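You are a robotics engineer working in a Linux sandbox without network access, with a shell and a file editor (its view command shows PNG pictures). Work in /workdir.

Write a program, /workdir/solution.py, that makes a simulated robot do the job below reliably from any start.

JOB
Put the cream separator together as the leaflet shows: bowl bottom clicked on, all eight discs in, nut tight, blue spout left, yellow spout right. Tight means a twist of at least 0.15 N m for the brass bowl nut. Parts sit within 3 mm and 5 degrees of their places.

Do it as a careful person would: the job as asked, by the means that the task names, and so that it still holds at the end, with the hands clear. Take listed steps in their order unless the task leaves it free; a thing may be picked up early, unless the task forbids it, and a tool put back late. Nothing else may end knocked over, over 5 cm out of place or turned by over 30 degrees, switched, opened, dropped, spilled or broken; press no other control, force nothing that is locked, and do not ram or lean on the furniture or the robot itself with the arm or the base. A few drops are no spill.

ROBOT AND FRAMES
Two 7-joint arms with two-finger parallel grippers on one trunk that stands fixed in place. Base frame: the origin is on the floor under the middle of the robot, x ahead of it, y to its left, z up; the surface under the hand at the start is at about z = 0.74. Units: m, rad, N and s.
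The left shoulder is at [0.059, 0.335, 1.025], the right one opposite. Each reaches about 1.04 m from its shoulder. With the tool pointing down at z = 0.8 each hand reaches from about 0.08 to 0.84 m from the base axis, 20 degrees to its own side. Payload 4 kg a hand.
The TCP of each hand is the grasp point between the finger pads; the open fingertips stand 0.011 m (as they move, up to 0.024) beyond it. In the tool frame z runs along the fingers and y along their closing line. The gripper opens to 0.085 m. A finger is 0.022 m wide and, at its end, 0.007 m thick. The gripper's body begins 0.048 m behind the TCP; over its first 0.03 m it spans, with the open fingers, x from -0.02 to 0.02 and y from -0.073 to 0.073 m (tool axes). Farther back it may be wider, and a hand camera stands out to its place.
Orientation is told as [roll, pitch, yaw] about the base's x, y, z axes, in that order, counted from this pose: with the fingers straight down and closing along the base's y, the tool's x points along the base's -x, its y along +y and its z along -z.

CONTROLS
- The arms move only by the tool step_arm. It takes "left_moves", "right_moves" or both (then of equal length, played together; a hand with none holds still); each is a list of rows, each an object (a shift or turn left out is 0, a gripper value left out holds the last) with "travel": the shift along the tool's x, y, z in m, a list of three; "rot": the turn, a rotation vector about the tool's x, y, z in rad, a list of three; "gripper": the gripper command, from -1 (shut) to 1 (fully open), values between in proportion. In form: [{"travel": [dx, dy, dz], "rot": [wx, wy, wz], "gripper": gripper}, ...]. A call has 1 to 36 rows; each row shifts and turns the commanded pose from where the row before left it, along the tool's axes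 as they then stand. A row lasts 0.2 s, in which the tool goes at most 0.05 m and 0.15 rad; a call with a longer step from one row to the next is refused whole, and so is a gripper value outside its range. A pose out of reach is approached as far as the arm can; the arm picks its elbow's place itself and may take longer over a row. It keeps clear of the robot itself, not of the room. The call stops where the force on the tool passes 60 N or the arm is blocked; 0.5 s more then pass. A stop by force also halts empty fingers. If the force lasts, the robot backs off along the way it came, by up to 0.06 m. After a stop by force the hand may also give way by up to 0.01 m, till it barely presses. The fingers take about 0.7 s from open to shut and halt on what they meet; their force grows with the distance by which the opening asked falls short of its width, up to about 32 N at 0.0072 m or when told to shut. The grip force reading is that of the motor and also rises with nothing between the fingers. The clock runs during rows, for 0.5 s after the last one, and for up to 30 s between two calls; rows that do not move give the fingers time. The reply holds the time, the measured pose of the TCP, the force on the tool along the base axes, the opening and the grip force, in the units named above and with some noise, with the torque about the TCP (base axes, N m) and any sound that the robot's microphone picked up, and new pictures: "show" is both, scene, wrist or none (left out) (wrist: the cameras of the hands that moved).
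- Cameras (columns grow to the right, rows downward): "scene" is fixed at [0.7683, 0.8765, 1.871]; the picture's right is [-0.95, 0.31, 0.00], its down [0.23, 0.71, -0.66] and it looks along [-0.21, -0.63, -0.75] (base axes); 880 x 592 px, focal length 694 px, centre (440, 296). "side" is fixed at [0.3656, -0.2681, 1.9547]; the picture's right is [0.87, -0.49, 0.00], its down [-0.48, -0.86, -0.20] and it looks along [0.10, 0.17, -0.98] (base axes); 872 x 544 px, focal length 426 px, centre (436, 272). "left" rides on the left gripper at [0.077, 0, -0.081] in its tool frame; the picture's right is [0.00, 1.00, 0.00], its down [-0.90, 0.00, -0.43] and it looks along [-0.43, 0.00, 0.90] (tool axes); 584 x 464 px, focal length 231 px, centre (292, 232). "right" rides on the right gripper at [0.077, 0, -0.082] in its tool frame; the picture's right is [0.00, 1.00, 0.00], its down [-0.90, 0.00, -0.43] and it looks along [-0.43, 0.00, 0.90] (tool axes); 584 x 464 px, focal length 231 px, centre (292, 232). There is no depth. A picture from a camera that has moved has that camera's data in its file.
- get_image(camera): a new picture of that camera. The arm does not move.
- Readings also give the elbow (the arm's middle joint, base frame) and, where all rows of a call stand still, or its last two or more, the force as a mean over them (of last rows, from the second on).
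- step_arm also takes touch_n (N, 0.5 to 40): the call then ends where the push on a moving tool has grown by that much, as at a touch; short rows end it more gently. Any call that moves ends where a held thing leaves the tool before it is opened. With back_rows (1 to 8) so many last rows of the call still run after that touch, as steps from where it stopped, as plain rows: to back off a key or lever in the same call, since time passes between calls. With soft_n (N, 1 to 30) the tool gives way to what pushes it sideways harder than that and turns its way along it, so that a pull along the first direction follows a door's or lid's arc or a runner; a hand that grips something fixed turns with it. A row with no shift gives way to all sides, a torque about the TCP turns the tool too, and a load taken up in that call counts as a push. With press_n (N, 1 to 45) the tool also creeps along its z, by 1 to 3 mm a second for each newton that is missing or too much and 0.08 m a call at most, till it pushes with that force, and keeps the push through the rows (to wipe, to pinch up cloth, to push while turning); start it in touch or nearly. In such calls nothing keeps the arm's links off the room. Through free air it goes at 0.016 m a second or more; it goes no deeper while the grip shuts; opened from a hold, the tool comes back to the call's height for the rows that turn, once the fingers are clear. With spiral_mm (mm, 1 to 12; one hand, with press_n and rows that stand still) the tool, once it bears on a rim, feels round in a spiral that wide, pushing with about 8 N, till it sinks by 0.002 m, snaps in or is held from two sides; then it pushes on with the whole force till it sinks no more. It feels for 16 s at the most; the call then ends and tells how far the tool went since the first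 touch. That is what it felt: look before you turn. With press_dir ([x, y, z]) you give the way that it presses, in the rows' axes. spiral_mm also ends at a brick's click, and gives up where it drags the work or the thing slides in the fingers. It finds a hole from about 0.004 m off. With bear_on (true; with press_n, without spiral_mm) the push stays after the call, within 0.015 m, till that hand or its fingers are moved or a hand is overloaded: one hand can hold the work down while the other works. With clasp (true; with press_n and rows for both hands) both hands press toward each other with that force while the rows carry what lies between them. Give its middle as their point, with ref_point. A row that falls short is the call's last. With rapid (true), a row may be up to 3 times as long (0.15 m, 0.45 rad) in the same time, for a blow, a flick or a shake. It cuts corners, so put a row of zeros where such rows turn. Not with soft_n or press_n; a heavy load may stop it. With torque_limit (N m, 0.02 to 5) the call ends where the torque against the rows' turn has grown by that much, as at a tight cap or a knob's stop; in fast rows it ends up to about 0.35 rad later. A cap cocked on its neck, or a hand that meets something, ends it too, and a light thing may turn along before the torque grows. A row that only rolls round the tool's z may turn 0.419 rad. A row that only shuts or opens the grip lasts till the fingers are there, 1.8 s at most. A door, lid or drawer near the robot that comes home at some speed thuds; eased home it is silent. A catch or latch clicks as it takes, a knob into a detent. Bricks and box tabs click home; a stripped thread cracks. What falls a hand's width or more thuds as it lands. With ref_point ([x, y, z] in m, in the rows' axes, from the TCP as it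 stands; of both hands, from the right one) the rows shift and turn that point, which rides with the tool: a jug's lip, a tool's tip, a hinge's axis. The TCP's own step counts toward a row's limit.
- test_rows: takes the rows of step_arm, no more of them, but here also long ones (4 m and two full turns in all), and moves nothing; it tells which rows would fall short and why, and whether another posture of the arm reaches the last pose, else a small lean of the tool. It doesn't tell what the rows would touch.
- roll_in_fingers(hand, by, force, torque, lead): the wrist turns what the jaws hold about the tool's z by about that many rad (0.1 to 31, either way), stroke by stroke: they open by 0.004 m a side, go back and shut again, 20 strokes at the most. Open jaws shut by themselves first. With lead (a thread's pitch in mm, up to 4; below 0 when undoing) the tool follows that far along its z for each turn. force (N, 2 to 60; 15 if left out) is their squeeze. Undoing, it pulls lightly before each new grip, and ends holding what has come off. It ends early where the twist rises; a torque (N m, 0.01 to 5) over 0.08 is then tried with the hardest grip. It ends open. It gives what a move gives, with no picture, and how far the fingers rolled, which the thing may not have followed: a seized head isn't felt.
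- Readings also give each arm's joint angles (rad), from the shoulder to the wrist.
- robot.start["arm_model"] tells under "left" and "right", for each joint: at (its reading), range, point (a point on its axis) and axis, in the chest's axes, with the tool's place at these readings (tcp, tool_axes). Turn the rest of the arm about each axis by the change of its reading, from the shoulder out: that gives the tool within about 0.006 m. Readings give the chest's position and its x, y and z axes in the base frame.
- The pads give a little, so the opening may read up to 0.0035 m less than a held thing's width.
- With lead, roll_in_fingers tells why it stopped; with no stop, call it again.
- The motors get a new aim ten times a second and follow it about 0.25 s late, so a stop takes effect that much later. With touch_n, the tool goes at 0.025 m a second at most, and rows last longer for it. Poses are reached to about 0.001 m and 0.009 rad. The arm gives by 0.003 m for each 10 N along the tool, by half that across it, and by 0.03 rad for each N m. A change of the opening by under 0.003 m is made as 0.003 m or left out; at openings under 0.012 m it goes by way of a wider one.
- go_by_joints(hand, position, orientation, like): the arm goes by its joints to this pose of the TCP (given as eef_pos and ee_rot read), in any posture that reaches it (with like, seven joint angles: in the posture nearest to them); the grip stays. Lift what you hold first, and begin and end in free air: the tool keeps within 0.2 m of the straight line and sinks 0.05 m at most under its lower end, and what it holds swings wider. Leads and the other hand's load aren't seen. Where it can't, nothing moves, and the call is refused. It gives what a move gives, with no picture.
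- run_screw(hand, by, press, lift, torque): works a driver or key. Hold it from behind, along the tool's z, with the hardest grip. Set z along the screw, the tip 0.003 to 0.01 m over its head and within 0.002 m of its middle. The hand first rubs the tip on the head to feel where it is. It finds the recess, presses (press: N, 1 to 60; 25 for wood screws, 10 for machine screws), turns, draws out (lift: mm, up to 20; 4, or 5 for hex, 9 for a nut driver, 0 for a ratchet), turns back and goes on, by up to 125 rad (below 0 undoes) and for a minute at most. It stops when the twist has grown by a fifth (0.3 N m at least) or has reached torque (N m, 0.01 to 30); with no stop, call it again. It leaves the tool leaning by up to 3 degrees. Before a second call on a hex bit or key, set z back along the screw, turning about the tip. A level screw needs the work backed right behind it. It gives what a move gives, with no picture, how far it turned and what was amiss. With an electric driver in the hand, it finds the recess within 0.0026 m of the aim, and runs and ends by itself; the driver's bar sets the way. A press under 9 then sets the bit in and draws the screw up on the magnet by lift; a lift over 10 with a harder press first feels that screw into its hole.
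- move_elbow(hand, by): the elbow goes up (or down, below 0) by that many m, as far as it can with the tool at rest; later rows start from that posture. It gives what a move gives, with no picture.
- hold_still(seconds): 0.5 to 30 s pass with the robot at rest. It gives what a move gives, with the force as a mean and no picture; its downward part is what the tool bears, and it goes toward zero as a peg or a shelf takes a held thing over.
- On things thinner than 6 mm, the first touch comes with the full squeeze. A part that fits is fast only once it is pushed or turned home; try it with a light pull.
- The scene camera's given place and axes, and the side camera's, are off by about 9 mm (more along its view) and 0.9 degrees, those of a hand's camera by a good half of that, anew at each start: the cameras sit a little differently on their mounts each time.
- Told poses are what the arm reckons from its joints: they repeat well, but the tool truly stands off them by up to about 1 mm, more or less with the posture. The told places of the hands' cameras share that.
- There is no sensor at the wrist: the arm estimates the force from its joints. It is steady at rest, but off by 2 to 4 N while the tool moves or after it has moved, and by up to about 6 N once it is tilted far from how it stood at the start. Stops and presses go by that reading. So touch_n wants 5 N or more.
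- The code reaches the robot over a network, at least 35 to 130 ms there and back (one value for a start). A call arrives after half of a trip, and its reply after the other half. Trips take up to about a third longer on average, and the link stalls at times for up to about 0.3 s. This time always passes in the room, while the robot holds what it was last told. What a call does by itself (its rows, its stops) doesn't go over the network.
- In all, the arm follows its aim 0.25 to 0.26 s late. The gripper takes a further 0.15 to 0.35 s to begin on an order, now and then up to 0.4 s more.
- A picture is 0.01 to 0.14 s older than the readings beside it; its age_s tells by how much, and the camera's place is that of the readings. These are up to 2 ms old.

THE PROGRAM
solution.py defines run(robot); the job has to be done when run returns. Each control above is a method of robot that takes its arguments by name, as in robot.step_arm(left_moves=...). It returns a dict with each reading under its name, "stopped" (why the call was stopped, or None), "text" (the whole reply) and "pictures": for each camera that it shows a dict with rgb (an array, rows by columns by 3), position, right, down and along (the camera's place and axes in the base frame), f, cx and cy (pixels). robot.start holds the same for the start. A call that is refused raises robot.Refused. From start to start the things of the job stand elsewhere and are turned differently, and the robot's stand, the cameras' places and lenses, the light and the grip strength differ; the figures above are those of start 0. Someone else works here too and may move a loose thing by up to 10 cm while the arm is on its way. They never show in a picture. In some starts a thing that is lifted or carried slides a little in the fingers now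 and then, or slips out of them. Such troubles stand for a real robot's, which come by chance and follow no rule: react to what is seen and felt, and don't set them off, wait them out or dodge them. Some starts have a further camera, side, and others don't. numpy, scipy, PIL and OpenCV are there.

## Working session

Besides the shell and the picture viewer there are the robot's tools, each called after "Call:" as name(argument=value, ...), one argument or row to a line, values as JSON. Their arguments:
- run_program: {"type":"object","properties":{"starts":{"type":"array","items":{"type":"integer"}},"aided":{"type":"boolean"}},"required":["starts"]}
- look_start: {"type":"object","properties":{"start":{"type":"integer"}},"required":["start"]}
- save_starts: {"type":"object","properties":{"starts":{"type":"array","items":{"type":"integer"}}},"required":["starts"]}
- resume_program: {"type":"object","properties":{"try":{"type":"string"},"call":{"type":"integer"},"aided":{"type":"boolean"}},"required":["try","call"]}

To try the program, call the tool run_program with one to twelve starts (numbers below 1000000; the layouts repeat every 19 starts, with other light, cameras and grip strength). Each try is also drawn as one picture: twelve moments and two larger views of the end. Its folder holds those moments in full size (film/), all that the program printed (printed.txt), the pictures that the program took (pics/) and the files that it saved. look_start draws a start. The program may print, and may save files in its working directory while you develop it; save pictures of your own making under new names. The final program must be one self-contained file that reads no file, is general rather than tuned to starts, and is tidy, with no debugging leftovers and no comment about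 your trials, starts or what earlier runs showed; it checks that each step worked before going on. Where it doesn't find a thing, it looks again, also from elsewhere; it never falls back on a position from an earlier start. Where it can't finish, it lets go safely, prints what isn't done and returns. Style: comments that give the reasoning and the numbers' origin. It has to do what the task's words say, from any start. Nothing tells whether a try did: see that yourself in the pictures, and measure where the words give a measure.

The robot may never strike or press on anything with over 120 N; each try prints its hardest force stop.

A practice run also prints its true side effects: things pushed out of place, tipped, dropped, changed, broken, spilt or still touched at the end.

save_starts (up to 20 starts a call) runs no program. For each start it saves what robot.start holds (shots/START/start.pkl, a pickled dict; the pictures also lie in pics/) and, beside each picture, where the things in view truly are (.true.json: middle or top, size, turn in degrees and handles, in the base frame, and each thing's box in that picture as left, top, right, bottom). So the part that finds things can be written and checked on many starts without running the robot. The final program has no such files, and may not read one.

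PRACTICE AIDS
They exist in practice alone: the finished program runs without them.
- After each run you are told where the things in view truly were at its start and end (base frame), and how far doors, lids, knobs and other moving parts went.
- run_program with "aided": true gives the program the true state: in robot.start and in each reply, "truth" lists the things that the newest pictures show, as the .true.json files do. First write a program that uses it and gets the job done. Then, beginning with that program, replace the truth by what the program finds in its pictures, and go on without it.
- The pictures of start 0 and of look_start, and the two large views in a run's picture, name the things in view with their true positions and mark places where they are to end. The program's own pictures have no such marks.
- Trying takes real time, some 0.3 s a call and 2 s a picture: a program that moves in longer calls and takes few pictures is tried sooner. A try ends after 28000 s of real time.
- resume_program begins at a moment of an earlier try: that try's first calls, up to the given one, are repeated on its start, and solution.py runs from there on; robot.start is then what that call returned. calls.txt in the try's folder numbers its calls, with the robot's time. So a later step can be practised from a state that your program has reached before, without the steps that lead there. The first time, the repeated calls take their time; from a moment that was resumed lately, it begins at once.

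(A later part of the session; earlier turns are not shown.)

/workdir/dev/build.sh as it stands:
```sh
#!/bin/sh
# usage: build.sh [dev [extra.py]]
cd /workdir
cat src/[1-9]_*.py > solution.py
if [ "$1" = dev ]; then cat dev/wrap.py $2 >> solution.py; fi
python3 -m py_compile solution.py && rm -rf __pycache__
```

```bash
cd /workdir; sed -n 391,780p src/7_job.py; cat dev/wrap.py
```

```text
    def insert(self, hand, leg, step):
        """Carry the load over its seat, lower it in, and see that it is there."""
        load, goal = hand.load, leg.end @ inverse(hand.grip.pose)
        # From a little to the side, the load doesn't hide its seat from the camera. The later discs
        # need less care than that, as the tube guides them.
        hover = raised(leg.end, leg.hover)
        away = unit((place(goal) - place(hover @ hand.camera)) * (1, 1, 0))
        for share in (0,) if step.kind is DISC and step is not FIRST_DISC else (1, 0.5, 0):
            aside = shift(*away * share * (load.kind.radius + 15 * MM)) @ hover
            if hand.strain(aside) < 2 and self.scene.room(aside, hand.opening, load, hand.grip) > 5 * MM:
                break
        self.go(hand, aside)
        tool = self.aim(hand, step, goal[:3, :3], leg.hover)
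        if step.kind is RING:  # it has 1 mm of play in the bowl, so it is aimed again from close by
            self.lower(hand, raised(tool, 8 * MM))
            tool = self.aim(hand, step, goal[:3, :3], 8 * MM)
        self.sink(hand, step, tool)
        grip, strict = hand.grip, self.now.strict
        seen = self.seen_in_fingers(hand, hand.look())
        off = min(norm(place(load.pose - self.scene.seat(step, height))) for height in (step.stop, step.seat))
        if (strict and not seen) or off > 5 * MM:
            hand.grip = grip  # the seat's edges may have misled; a look in free air will tell
            raise Trouble(f"the {step.kind.name} isn't seen to have reached its seat")
        if strict and step.kind in (YELLOW, CHAMBER, TANK) and tilt(load.pose) > 2 * DEG:
            # Such a part tilts in the fingers when it hangs, without a force to be felt.
            self.now.bias = self.now.bias + MM * unit(axis(load.pose) * (1, 1, 0))
            raise Trouble(f"the {step.kind.name} hangs on the rim")

    # ----- Making fast -----

    def handiest(self, tools, thing, opening=0):
        """Of the tool poses at the thing: the hand and the pose that suit best."""
        def cost(choice):
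            room = self.scene.room(raised(choice[1], np.array([0, 0.02])), opening, thing)
            return self.scene.strain(choice[0], raised(choice[1], 0.02)) + 9 * ramp(room, 3 * MM, 0)

        return min(product(self.hands, tools), key=cost)

    @property
    def clicks(self):
        return sum(hand.heard.count("snap") for hand in self.hands)

    def click(self, thing):
        """Press the bowl bottom's tube, or the nut on it, with shut fingertips till the catch is heard."""
        end, before = moved(thing.pose, UP[None] * thing.kind.height)[0] + finger_reach(0) * UP, self.clicks
        hand, tool = self.handiest(posture(end, np.arange(12) * 30 * DEG), thing)
        hand.set_jaws(0)
        self.go(hand, raised(tool, 0.02))
        hand.hit(raised(tool, 0.01))
        hand.glide(raised(tool, -4 * MM), step=2 * MM, touch_n=7)
        for force in (20, 30, 38, 45):
            if self.clicks == before:
                hand.step([{}] * 6, press_n=force)
        hand.glide(raised(hand.pose, LIFT), step=0.012)

    def sweep(self, thing, seen):
        """Pass the open fingers to and fro just over the bowl's rim, on two lines that cross. They
        push a ring that hangs there off the rim, and miss one that is in its seat."""
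        middle, opening = np.r_[seen.middle[:2], TABLE + 83 * MM], 85 * MM  # 2 mm over the rim
        facings = np.arange(24) * 15 * DEG
        for _ in range(2):
            # The lean keeps the palm off the tube, and makes a corner of each pad its lowest point.
            tools = posture(middle, *lattice(facings, np.array([35, 45, 55]) * DEG).T)
            hand, tool = self.handiest(tools @ shift(11 * MM, 0, -finger_reach(opening)), thing, opening)
            hand.set_jaws(opening)
            self.go(hand, raised(tool, 0.02))
            hand.hit(tool)
            for side in (1, -1):  # 11 mm bring a pad over the inner edge of a seated ring
                hand.glide(tool @ shift(y=side * 11 * MM), step=2 * MM, touch_n=7)
            hand.glide(tool, raised(tool, LIFT), step=0.012)
            facings = lean_and_facing(tool)[1] + np.array([-105, -90, -75, 75, 90, 105]) * DEG

    def stir(self, disc):
        """Take a seated disc by its neck and bear on it in small circles, so that its edge finds the
        inside of the ring. It isn't lifted: at a tilt it would jam on the tube. Tell whether it is there."""
        grip, shares = SEATED_DISC_GRIP, np.arange(1, 36) / 35
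        # 1.8 mm take up its play round the tube, whichever way the aim is off; 2.5 mm press with 10 N.
        circles = frame(origin=place(spin(6 * np.pi * shares) @ shift(1.8 * MM, 0, -2.5 * MM * shares)))
        hand, tool = self.handiest(disc.pose @ spin(np.arange(12) * 30 * DEG) @ grip.pose, disc)
        hand.set_jaws(grip.gap)
        self.go(hand, raised(tool, 0.02))
        hand.hit(raised(tool, 0.01))
        there = hand.glide(tool, step=2 * MM, touch_n=15)
        if not there:
            hand.set_jaws(0)
            there = hand.shut_on(grip)
            if there:
                hand.step(rows_between(np.array([hand.pose, *circles @ hand.pose, raised(hand.pose, -2.5 * MM)])))
            hand.set_jaws(grip.slack)
        hand.glide(raised(hand.pose, 8 * MM), raised(hand.pose, LIFT), step=0.012)
        return there

    def tighten(self, hand, nut):
        """Run the nut down its thread till the wrist feels the twist. One that has got tight too
        high up sits cocked, and is first turned back."""
        turns, self.tight = [-1] * self.tight + [2] * 4, False  # the thread is five turns long
        for count in turns:
            if hand.load is None:
                # The fingertips may sink by two turns' lead in a call, and must stay clear of the hood.
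                tips = place(nut.pose) + (2 + 2 * THREAD) * MM * UP
                tool = posture(tips + finger_reach(29.4 * MM) * UP, lean_and_facing(hand.pose)[1])
                if norm(place(tool) - place(hand.pose)) > 10 * MM:
                    hand, tool = self.handiest(tool @ spin(np.arange(12) * 30 * DEG), nut)
                    hand.set_jaws(43 * MM)
                    self.go(hand, raised(tool, LIFT))
                hand.hit(tool)
            hand.load = hand.grip = None
            stop = hand.call("roll_in_fingers", hand=hand.side, by=2 * np.pi * count, force=15,
                             torque=NUT_TWIST if count > 0 else 2 * NUT_TWIST, lead=np.sign(count) * THREAD)
            if stop and count > 0:
                break
        hand.glide(raised(hand.pose, LIFT), step=0.012)
        if "torque asked for" not in stop:
            raise Trouble(f"the nut didn't get tight: {stop}")
        self.tight = True

    # ----- Truing up -----

    def sight(self, hand, step):
        """Look at a spout from just outside its pipe. Give the view, and how far it is turned from its place."""
        spout = self.scene.seated(step.kind)
        self.travel(hand, spout.pose @ PIPE_GRIPS[step.kind].pose @ shift(z=-2 * LIFT))
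        view, others = hand.look(), self.scene.but(spout)
        adjust([spout], [view], [1.5 * MM, 1.5 * MM, 0, 0, 0, 0], others, (4, 2, 1.5, 1.5))
        if fit_of(spout, [view], others) < FAINT:
            raise Trouble(f"the {step.kind.name}'s pipe isn't seen")
        return view, wrap(heading(spout.pose) - step.facing * DEG)

    def turn_spout(self, hand, step):
        """Take a spout's pipe loosely between the fingers, turn it to its place, and keep it there."""
        spout, turned, grip = self.scene.seated(step.kind), self.sight(hand, step)[1], PIPE_GRIPS[step.kind]
        if hand.glide(spout.pose @ grip.pose @ shift(z=-4 * MM), step=0.01, touch_n=10):
            raise Trouble(f"the fingers met something on the way to the {step.kind.name}'s pipe")
        hand.hit(spout.pose @ grip.pose)
        hand.set_jaws(grip.width + 2 * MM)  # a squeeze would tilt the spout, and all that is on it
        spout.pose = spout.pose @ spin(-turned)
        hand.glide(spout.pose @ grip.pose, step=2 * MM)
        hand.hit(spout.pose @ grip.pose)

    def farthest_off(self, views):
        """Measure the parts that ride on the blue spout, and give the largest offset from the axis.
        Two opposite views, by the two arms, err about as much one way as the other."""
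        parts = [self.scene.seated(kind) for kind in (YELLOW, CHAMBER, TANK)]
        seen = [[replace(part) for part in parts] for _ in views]
        for view, each in zip(views, seen):
            others = without(self.scene.things, *parts) + each
            adjust(each, [view], [2 * MM, 2 * MM, 0, 0, 0, 0], others, (4, 2, 1.5, 1.5))
        for part, each in zip(parts, zip(*seen)):
            part.pose = np.mean([one.pose for one in each], 0)
        return max(map(self.scene.offset, parts), key=norm)

    def centre(self, offset):
        """Take the plug's head and draw the tank past the axis, against the offset, and back. Each part
        under it follows once its play is taken up; down to the yellow spout, that is 2.5 mm in all."""
        plug, grip = self.scene.seated(PLUG), GRIPS[PLUG][0]
        plug.pose = shift(*self.scene.seated(TANK).middle[:2], plug.pose[2, 3])
        tools = np.concatenate([plug.pose @ spin(np.arange(12) * 30 * DEG) @ each.pose for each in GRIPS[PLUG][:7]])
        hand, tool = self.handiest(tools, plug, grip.gap)
        hand.set_jaws(grip.gap)
        self.go(hand, raised(tool, LIFT))
        if not hand.glide(tool, step=2 * MM, touch_n=7):
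            hand.set_jaws(0)
            if hand.shut_on(grip):
                middle = shift(*-self.scene.offset(plug)) @ tool
                hand.glide(shift(*-2.5 * MM * unit(offset)) @ middle, middle, step=MM)
            hand.set_jaws(grip.gap)
        hand.glide(raised(hand.pose, LIFT), step=0.012)
        self.park(hand)

    def true_up(self):
        """Letting go of the upper parts may have turned the spouts, or pushed the parts off the axis.
        Each hand takes the pipe on its side, so that one spout doesn't drag the other."""
        pairs, gap = list(zip(self.hands, [step for step in STEPS if step.facing])), PIPE_GRIPS[BLUE].gap
        self.now, self.scene.base.pose = Progress(), np.mean(self.axes, 0)
        for hand in self.hands:
            self.park(hand)
        for tries in range(7):
            for hand in self.hands[::-1]:
                hand.set_jaws(gap)
                if self.scene.room(hand.pose, gap) < 15 * MM:
                    hand.glide(hand.pose @ shift(z=-2 * LIFT), step=0.012)
            try:
                views, turns = zip(*[self.sight(*pair) for pair in pairs])
                offset = self.farthest_off(views)
                if np.abs(turns).max() > OFF_TURN:
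                    for pair in pairs if tries < 6 else ():
                        self.turn_spout(*pair)
                elif norm(offset) > OFF_AXIS and self.now.remedies < 2 and tries < 5:
                    self.now.remedies += 1
                    self.centre(offset)
                else:
                    self.doubts += ["centring of the upper parts"] * bool(norm(offset) > 3 * MM)
                    break
            except Trouble as trouble:
                print(f"truing up: {trouble}")
        else:
            self.doubts.append("turn of the spouts")
        # The tank rides on them, and may have been shaken.
        if tries and not self.check(self.scene.seated(TANK), STEPS[-2])[1]:
            self.doubts.append("seat of the tank")

    # ----- The steps -----

    def nearest(self, thing):
        return min(self.hands, key=lambda hand: norm(place(hand.pose) - thing.middle))

    def check(self, thing, step):
        """Look at a part in its seat. Give it as it is seen, if it is, and whether it sits well."""
        hand, others = self.nearest(thing), self.scene.but(thing)
        like = posture(place(hand.pose), lean_and_facing(hand.pose)[1]) if step is FIRST_DISC else hand.pose
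        offsets = [spread(2 * MM, 2 * MM)] * 2 + [np.arange(-2, 11, 2) * MM] + [spread(12 * DEG, 3 * DEG)] * 2 + [[0]]
        freedom = [1.5 * MM, 1.5 * MM, 2 * MM, 4 * DEG, 4 * DEG, 5 * DEG * thing.aimed]
        for views in self.look_round(hand, thing, like):
            if thing.kind in (BLUE, YELLOW) or step is FIRST_DISC:  # the bowl shows well, and marks the axis
                self.find_separator(views, [BOTTOM, HOOD, NUT])
            seen = replace(thing)
            refit(seen, views, others, thing.pose, offsets, freedom)
            fit, turned = fit_of(seen, views, others), heading(inverse(thing.pose) @ seen.pose)
            # The seats centre the parts, so one that is amiss hangs on a rim, 5 mm high or more on
            # one side.
            good = fit > SURE and (seen.skin - thing.skin)[:, 2].max() < 3.5 * MM \
                and abs(turned) * thing.aimed < OFF_TURN
            if good and len(views) > 1:  # one view hides a tilt toward the camera
                break
        there = fit > SURE
        if there and self.now.dropped and thing.kind is not DISC:
            there = present(thing if good else seen, views, others)
        elif good and self.now.dropped:  # a disc looks just like the one under it, and has to be felt for
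            there = self.stir(thing)
        if not there:
            return None, False
        hung = step is FIRST_DISC and hanging(thing, views, others)
        return hung or seen, good and not hung

    def release(self, thing, step, dropped=False):
        thing.pose, thing.fitted = self.scene.seat(step, step.seat), True
        self.now.placed, self.now.dropped = thing, dropped

    def bring(self, step):
        """Go on with bringing the step's part to its seat; tell whether it has been set down instead."""
        hand = next((hand for hand in self.hands if hand.load), None)
        if hand is None:
            if self.missing and not (self.sought and self.scene.loose(step.kind)):
                self.search()
                self.now.dead_ends += not self.scene.loose(step.kind)
                return False
            hand, self.now.failures = self.take(step), 0
            if hand is None:
                return False
        thing = hand.load
        leg = self.choose(thing, step, hand, to_seat=self.now.failures < 4)
        if leg is None:
            self.put_back(hand)
            self.now.dead_ends += 1
            raise Trouble(f"no way is found to carry the {step.kind.name} on")
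        if leg.rest is not None:
            self.set_down(hand, leg)
            return True
        self.insert(hand, leg, step)
        self.release(thing, step)
        if step.kind is NUT:
            self.tighten(hand, thing)
        else:
            self.let_go(hand, hand.grip.slack)
            hand.glide(raised(hand.pose, 8 * MM), raised(hand.pose, LIFT), step=0.012)
        return False

    def mend(self, step, thing, seen):
        """Do what helps a part that doesn't sit well. Most are taken up again."""
        if step.kind is RING:
            self.sweep(thing, seen)
        elif step is FIRST_DISC:
            if self.now.remedies > 2:  # it may be the ring that hangs
                self.sweep(thing, seen)
            self.stir(thing)
        elif step.kind is NUT:
            if not self.tight:  # the bowl turns with the nut if it has come off its catch
                self.click(seen)
            self.tighten(self.nearest(thing), thing)
        else:
            thing.pose, thing.fitted, thing.propped, self.now.placed = seen.pose, False, True, None

    def finish(self, step):
        """Check the part that was let go, and mend what is amiss; tell whether the step is done."""
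        thing = self.now.placed
        thing.pose = self.scene.seat(step, step.seat)
        seen, good = self.check(thing, step)
        fast = {BOTTOM: self.clicks > 0, NUT: self.tight}.get(step.kind)
        if seen is None and not fast:
            self.now.placed = None
            self.lose(thing)
            raise Trouble(f"the {step.kind.name} isn't seen in its seat")
        if step.kind is NUT:
            good = fast and (good or self.now.remedies > 0)
        if step.kind is RING or step is FIRST_DISC:  # they often hang, by too little to be sure of seeing it
            good = good and self.now.remedies > 0
        if good and step.host:
            thing.pose = shift(*seen.middle[:2], thing.pose[2, 3]) @ spin(heading(seen.pose))
            if self.scene.off_axis(thing) > OFF_AXIS and self.now.remedies < 2 and step.kind is not PLUG:
                good, self.now.bias = False, self.now.bias - 0.6 * self.scene.offset(thing)
        if not good and self.now.remedies < {BOTTOM: 0 if fast else 4, NUT: 2}.get(step.kind, 4):
            self.now.remedies += 1
            self.mend(step, thing, seen)
            return False
        if step.kind is BOTTOM and not fast:
            self.click(seen)
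            if not self.clicks:
                raise Trouble("the bowl bottom didn't click")
        if not good:
            self.doubts.append(f"seat of the {step.kind.name}")
        return True

    def recover(self, step):
        """After trouble: see what the fingers still hold, and take them into free air."""
        self.now.failures += 1
        for hand in self.hands:
            load = hand.load
            if load is not None:
                hand.call("hold_still", seconds=1.0)
                if not hand.shut_on(hand.grip) and hand.opening < hand.grip.width:
                    hand.load = hand.grip = None
                    if self.scene.off_axis(load) < 6 * MM:  # it may have fallen into its seat
                        self.release(load, step, dropped=True)
                    else:
                        self.lose(load)
                    hand.set_jaws(30 * MM)
            elif hand.opening > 0.5 * MM and hand.reading("finger_force") > 10:  # they have got hold of something
                hand.set_jaws(max(hand.opening + 10 * MM, 12.5 * MM))
            if hand.load is not None:
                hand.glide(raised(hand.pose, self.scene.lift(load)), step=0.012)
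            elif self.scene.room(hand.pose, hand.opening) < 8 * MM or hand.pose[2, 3] < TABLE + 0.06:
                hand.glide(self.scene.retreat(hand.pose, hand.opening), step=0.012)

    def do(self, step, aside=False):
        """Carry the step through, or only put its part aside; tell whether that worked."""
        troubled, self.now = False, Progress(aside)
        for _ in range(30):
            if self.now.dead_ends > 4:
                break
            try:
                if troubled:
                    self.recover(step)
                troubled = False
                if self.finish(step) if self.now.placed else self.bring(step) and aside:
                    return True
            except Trouble as trouble:
                print(f"{step.kind.name}: {trouble}")
                troubled = True
        return False

    def assemble(self):
        self.take_stock(self.survey())
        while self.to_do:
            step = self.to_do[0]
            for later in hemmed_in(self.scene, self.to_do, self.hands) if step.kind is BLUE else ():
                self.do(later, aside=True)
            if not self.do(step):
                raise Trouble(f"the {step.kind.name} couldn't be put in")
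            self.to_do.pop(0)
        self.true_up()

    def leave(self):
        """Put down whatever is still held, and take the hands away."""
        for hand in sorted(self.hands, key=lambda hand: hand.load is None) if self.scene else ():
            try:
                if hand.load is not None:
                    self.put_back(hand)
                self.park(hand)
            except Trouble as trouble:
                print(f"The {hand.side} hand stays where it is: {trouble}")


def run(robot):
    job = Job(robot)
    try:
        job.assemble()
        print("The separator is put together.", *(f"The {what} may be amiss." for what in job.doubts))
    except Trouble as trouble:
        print(f"Gave up: {trouble}. Not done: " + ", ".join(step.kind.name for step in job.to_do))
    job.leave()


# ===== dev wrapper =====
import pickle, time, traceback, sys
np.set_printoptions(precision=1, suppress=True, linewidth=200)
_LOGF = open('dev.txt', 'w'); _T0 = time.time(); _V = []; _J = []
def D(*a): print('[%d|%d]' % (_J[0].hands[0].readings.get('t', 0), time.time() - _T0), *a, file=_LOGF, flush=True)
def desc(p):
    l, f = lean_and_facing(p); return '(%.3f,%.3f,%.3f f%d l%d)' % (*place(p), f / DEG, norm(l) / DEG)
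_NAMES = {'rubber ring': RING, 'top disc': TOP_DISC, 'separator disc': DISC, 'hood': HOOD, 'blue': BLUE, 'yellow': YELLOW, 'chamber': CHAMBER, 'red float': FLOAT, 'tank': TANK, 'nut': NUT, 'plug': PLUG, 'bottom': BOTTOM}
_TR = [[]]
def terr(th):
    best = None
    for t in _TR[0]:
        k = next((k for n, k in _NAMES.items() if n in t['name']), None)
        if k is th.kind and 'centre' in t:
            c = moved(th.pose, (th.kind.middle + [.0275 * (k.span > 0), 0, 0])[None])[0]; e = c - t['centre']
            if best is None or norm(e) < norm(best[0]): best = e, t
    return 'no truth' if best is None else 'err %s tilt %.1f/%s' % (best[0] / MM, tilt(th.pose) / DEG, best[1].get('tilt'))
def _dump(r):
    with open('views%02d.pkl' % ((len(_V) - 1) // 50), 'ab') as f: pickle.dump(r, f)
def look(self):
    r = self.robot.get_image(camera=self.side); _TR[0] = r.get('truth', []); p = r['pictures'][self.side]
    v = View(p, self); v.n = len(_V)
    _V.append(0); _dump(dict(side=self.side, picture=dict(p, rgb=cv2.imencode('.png', p['rgb'])[1]), st={k: x for k, x in self.readings.items() if k.startswith(self.side)}, truth=_TR[0], by=sys._getframe(1).f_code.co_name + '<' + sys._getframe(2).f_code.co_name,
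                   things=[(t.kind.name, t.pose.copy(), t.fitted, t is self.load) for t in (_J[0].scene.things if _J[0].scene else [])], mount=self.mount, camera=self.camera, brown=self.brown))
    return v
Hand.look = look
def hook(cls, name, after):
    f = getattr(cls, name)
    def g(self, *a, **k):
        r = f(self, *a, **k)
        try: after(self, r, *a, **k)
        except Exception as e: D('hook error', name, repr(e))
        return r
    setattr(cls, name, g)
_match = match; _M = [0]
def match(*a, **k):
    _M[0] = _match(*a, **k); _M[1:] = [a[0].pose.copy()]; return _M[0]
_settle = settle; _F = [0]
def settle(*a):
    _F[0] = _settle(*a); return _F[0]
def fitnow(th, v): return '%.2f v%d' % (_match(replace(th), [v], _J[0].scene.but(th)), v.n)
hook(Job, 'take_stock', lambda s, r, v: D('survey', [(place(h.mount) / MM, rotation_vector(h.mount) / DEG * 10) for h in s.hands], 'missing', [t.kind.name for t in s.missing], 'propped', [t.kind.name for t in s.scene.things if t.propped], 'base', place(s.scene.base.pose) / MM, 'n', len(s.scene.things)))
hook(Job, 'choose', lambda s, r, th, st, holder=None, to_seat=True: D('  NOWAY') if r is None else D('  held' if holder else th.kind.name.upper(), r.hand.side, 'c%.1f' % r.cost, desc(r.start), desc(r.end), 'TIGHT' * (s.scene.margin < .005), 'seat' if r.rest is None else 'STOP tilt %d>%d>%d' % (tilt(th.pose) / DEG, tilt(r.end @ inverse(r.grip.pose)) / DEG, tilt(r.rest) / DEG)))
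hook(Job, 'inspect', lambda s, r, h, th, like: D('  inspect v%d %.2f' % (len(_V) - 1, _F[0]), terr(th), 'PROPPED' * th.propped))
_ff = Job.seen_in_fingers
def ff(s, h, v):
    a = inverse(h.grip.pose); m = h.load.kind.middle[None]
    r = _ff(s, h, v); b = inverse(h.grip.pose)
    D('  fingers' if r else '  UNSEEN', fitnow(h.load, v), terr(h.load), 'op %.1f' % (h.opening / MM), 'chg', (moved(b, m) - moved(a, m))[0] / MM, '%.1f' % (norm(rotation_vector(b @ inverse(a))) / DEG))
    return r
Job.seen_in_fingers = ff
_fh = Job.find_separator
def fh(s, v, st):
    b = place(s.scene.base.pose).copy(); _fh(s, v, st); a = place(s.scene.base.pose); D('  host %.2f' % _M[0], 'moved', (a - b)[:2] / MM, 'at', a[:2] / MM)
Job.find_separator = fh
def off(h): return (place(h.load.pose) - place(_J[0].scene.seat(_J[0].to_do[0], 0))) / MM if h.load else ''
hook(Job, 'lower', lambda s, r, h, *a: D('  lower', 'TOUCH' if r else '', off(h), h.reading('wrist_force')))
hook(Hand, 'step', lambda h, r, *a, **k: 'spiral_mm' in k and D('  SPIRAL', off(h), r[:70]))
hook(Hand, 'unfold', lambda h, r: _J[0].scene and D('  UNFOLD', h.side, h.reading('joint angles')))
hook(Job, 'set_down', lambda s, r, *a: D('  set down'))
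_fit_of = fit_of
def fit_of(seen, views, others):
    r = _fit_of(seen, views, others); f = sys._getframe(1)
    if f.f_code.co_name == 'check': _J[0].report(f.f_locals['thing'], seen, r, views)
    return r
Job.report = lambda s, th, seen, fit, views: D('  check%d %.2f v%d' % (len(views), fit, len(_V) - 1), 'off', (seen.middle - th.middle) / MM, 'axis', s.scene.offset(seen)[:2] / MM, 'tilt %.1f' % (tilt(seen.pose) / DEG), 'turn %d' % (wrap(heading(seen.pose) - heading(th.pose)) / DEG) * int(th.aimed), 'seat', terr(th))
hook(Job, 'search', lambda s, r: D('  FOUND', [(t.kind.name, t.middle / MM, round(tilt(t.pose) / DEG), t.propped) for t in s.scene.things[-1:]]))
hook(Job, 'sweep', lambda s, r, ring, seen: D('  SWEPT', terr(ring)))
hook(Job, 'click', lambda s, r, *a: D('  click'))
def why(s, g):
    poses = s.path(g); poses = poses[np.unique(np.linspace(0, len(poses) - 1, 37).round().astype(int))]
    try: return s.robot.test_rows(**{s.side + '_moves': rows_between(poses)})['text'].replace('\n', ' ')[:170]
    except Exception as e: return repr(e)[:150]
hook(Hand, 'can_follow', lambda s, r, g: r or D('  CANNOT', s.side, desc(g[0]), desc(g[-1]), why(s, g)))
def noted(s, r, reply, aim=None):
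    x = [l[:150] for l in reply['text'].split('\n') if l.startswith(('heard', 'fingers rolled')) or ('stopped' in l and 'as was asked' not in l and 'sank' not in l)]
    if x: D('    ', x)
hook(Hand, 'note', noted)
_call = Hand.call
def call(s, control, *a, **k):
    try: return _call(s, control, *a, **k)
    except Trouble as t: D('  REFUSED', str(t)[:260]); raise
Hand.call = call
_print = print
def print(*a, **k):
    _print(*a, **k)
    if 'file' not in k: D('!!', *a)
_glide = Hand.glide; _E = []
def glide(s, *g, **k):
    d = norm(place(g[-1]) - place(s.pose)); r = _glide(s, *g, **k); e = inverse(g[-1]) @ s.pose
    if not r: _E.append((d / MM, norm(place(e)) / MM, norm(rotation_vector(e)) / DEG))
    return r
Hand.glide = glide
_init = Job.__init__
def init(s, robot): _init(s, robot); _J.append(s)
Job.__init__ = init
_run = run
def run(robot):
    try: _run(robot)
    except BaseException: D(traceback.format_exc()); _print(traceback.format_exc()[-150:])
    finally:
        import resource; D('END peak MB', resource.getrusage(0).ru_maxrss // 1024, 'cpu %d' % time.process_time())
def uppers():
    b = place(_J[0].scene.base.pose)[:2]; out = []
    for t in _TR[0]:
        k = next((k for n, k in _NAMES.items() if n in t['name']), None)
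        if k in (BLUE, YELLOW, CHAMBER, TANK, FLOAT, PLUG) and 'centre' in t:
            c = np.array(t['centre'][:2])
            if k.span: a = (t['yaw'] + 180 * (k is BLUE)) * DEG; c = c - .0275 * np.array([np.cos(a), np.sin(a)])
            out.append('%s %s%s' % (k.name[-5:] if not k.span else k.name[:4], (c - b) / MM, ' y%.0f' % t['yaw'] if k.span else ''))
    return ' '.join(sorted(out))
hook(Job, 'sight', lambda s, r, h, st: D('  SIGHT', st.kind.name[:4], 'turned %.1f' % (r[1] / DEG), s.scene.offset(s.scene.seated(st.kind))[:2] / MM, 'v%d' % (len(_V) - 1), '|', uppers()))
hook(Job, 'farthest_off', lambda s, r, v: D('  OFFSETS', *[s.scene.offset(s.scene.seated(k))[:2] / MM for k in (YELLOW, CHAMBER, TANK)], 'worst %.1f' % (norm(r) / MM)))
hook(Job, 'centre', lambda s, r, o: D('  CENTRED', o[:2] / MM))
hook(Job, 'make_room', lambda s, r, th: D('  MADE ROOM', r))
hook(Job, 'turn_spout', lambda s, r, h, st: D('  turned', 'op %.1f' % (h.opening / MM), h.reading('wrist_force'), h.reading('moment') * 10))
_hanging = hanging
def hanging(d, *a):
    r = _hanging(d, *a); D('  HANG', r is not None and 'low side %d' % (np.arctan2(*axis(r.pose)[1::-1]) / DEG), terr(d)); return r
hook(Scene, 'low_route', lambda s, r, h, g: r is None and g[2, 3] > h.pose[2, 3] + .08 and D('  NOLOW'))
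hook(Job, 'stir', lambda s, r, d: D('  STIR', r, terr(d)))

hook(Job, 'roll_on', lambda s, r, h: (h.look(), D('  ROLLED', desc(h.pose), h.reading('wrist_force'), 'op %.1f' % (h.opening / MM), terr(h.load))))
```

```bash
cd /workdir; cp -r src /tmp/src_ctx13; dev/build.sh dev; tail -3 solution.py | cut -c1-150; grep -c "x_state\|x32" solution.py; df -h /workdir | tail -1
```

```text
hook(Job, 'stir', lambda s, r, d: D('  STIR', r, terr(d)))

hook(Job, 'roll_on', lambda s, r, h: (h.look(), D('  ROLLED', desc(h.pose), h.reading('wrist_force'), 'op %.1f' % (h.opening / MM), terr(h.load))))
0
/dev/vda        252G  8.1G   74G  10% /
```

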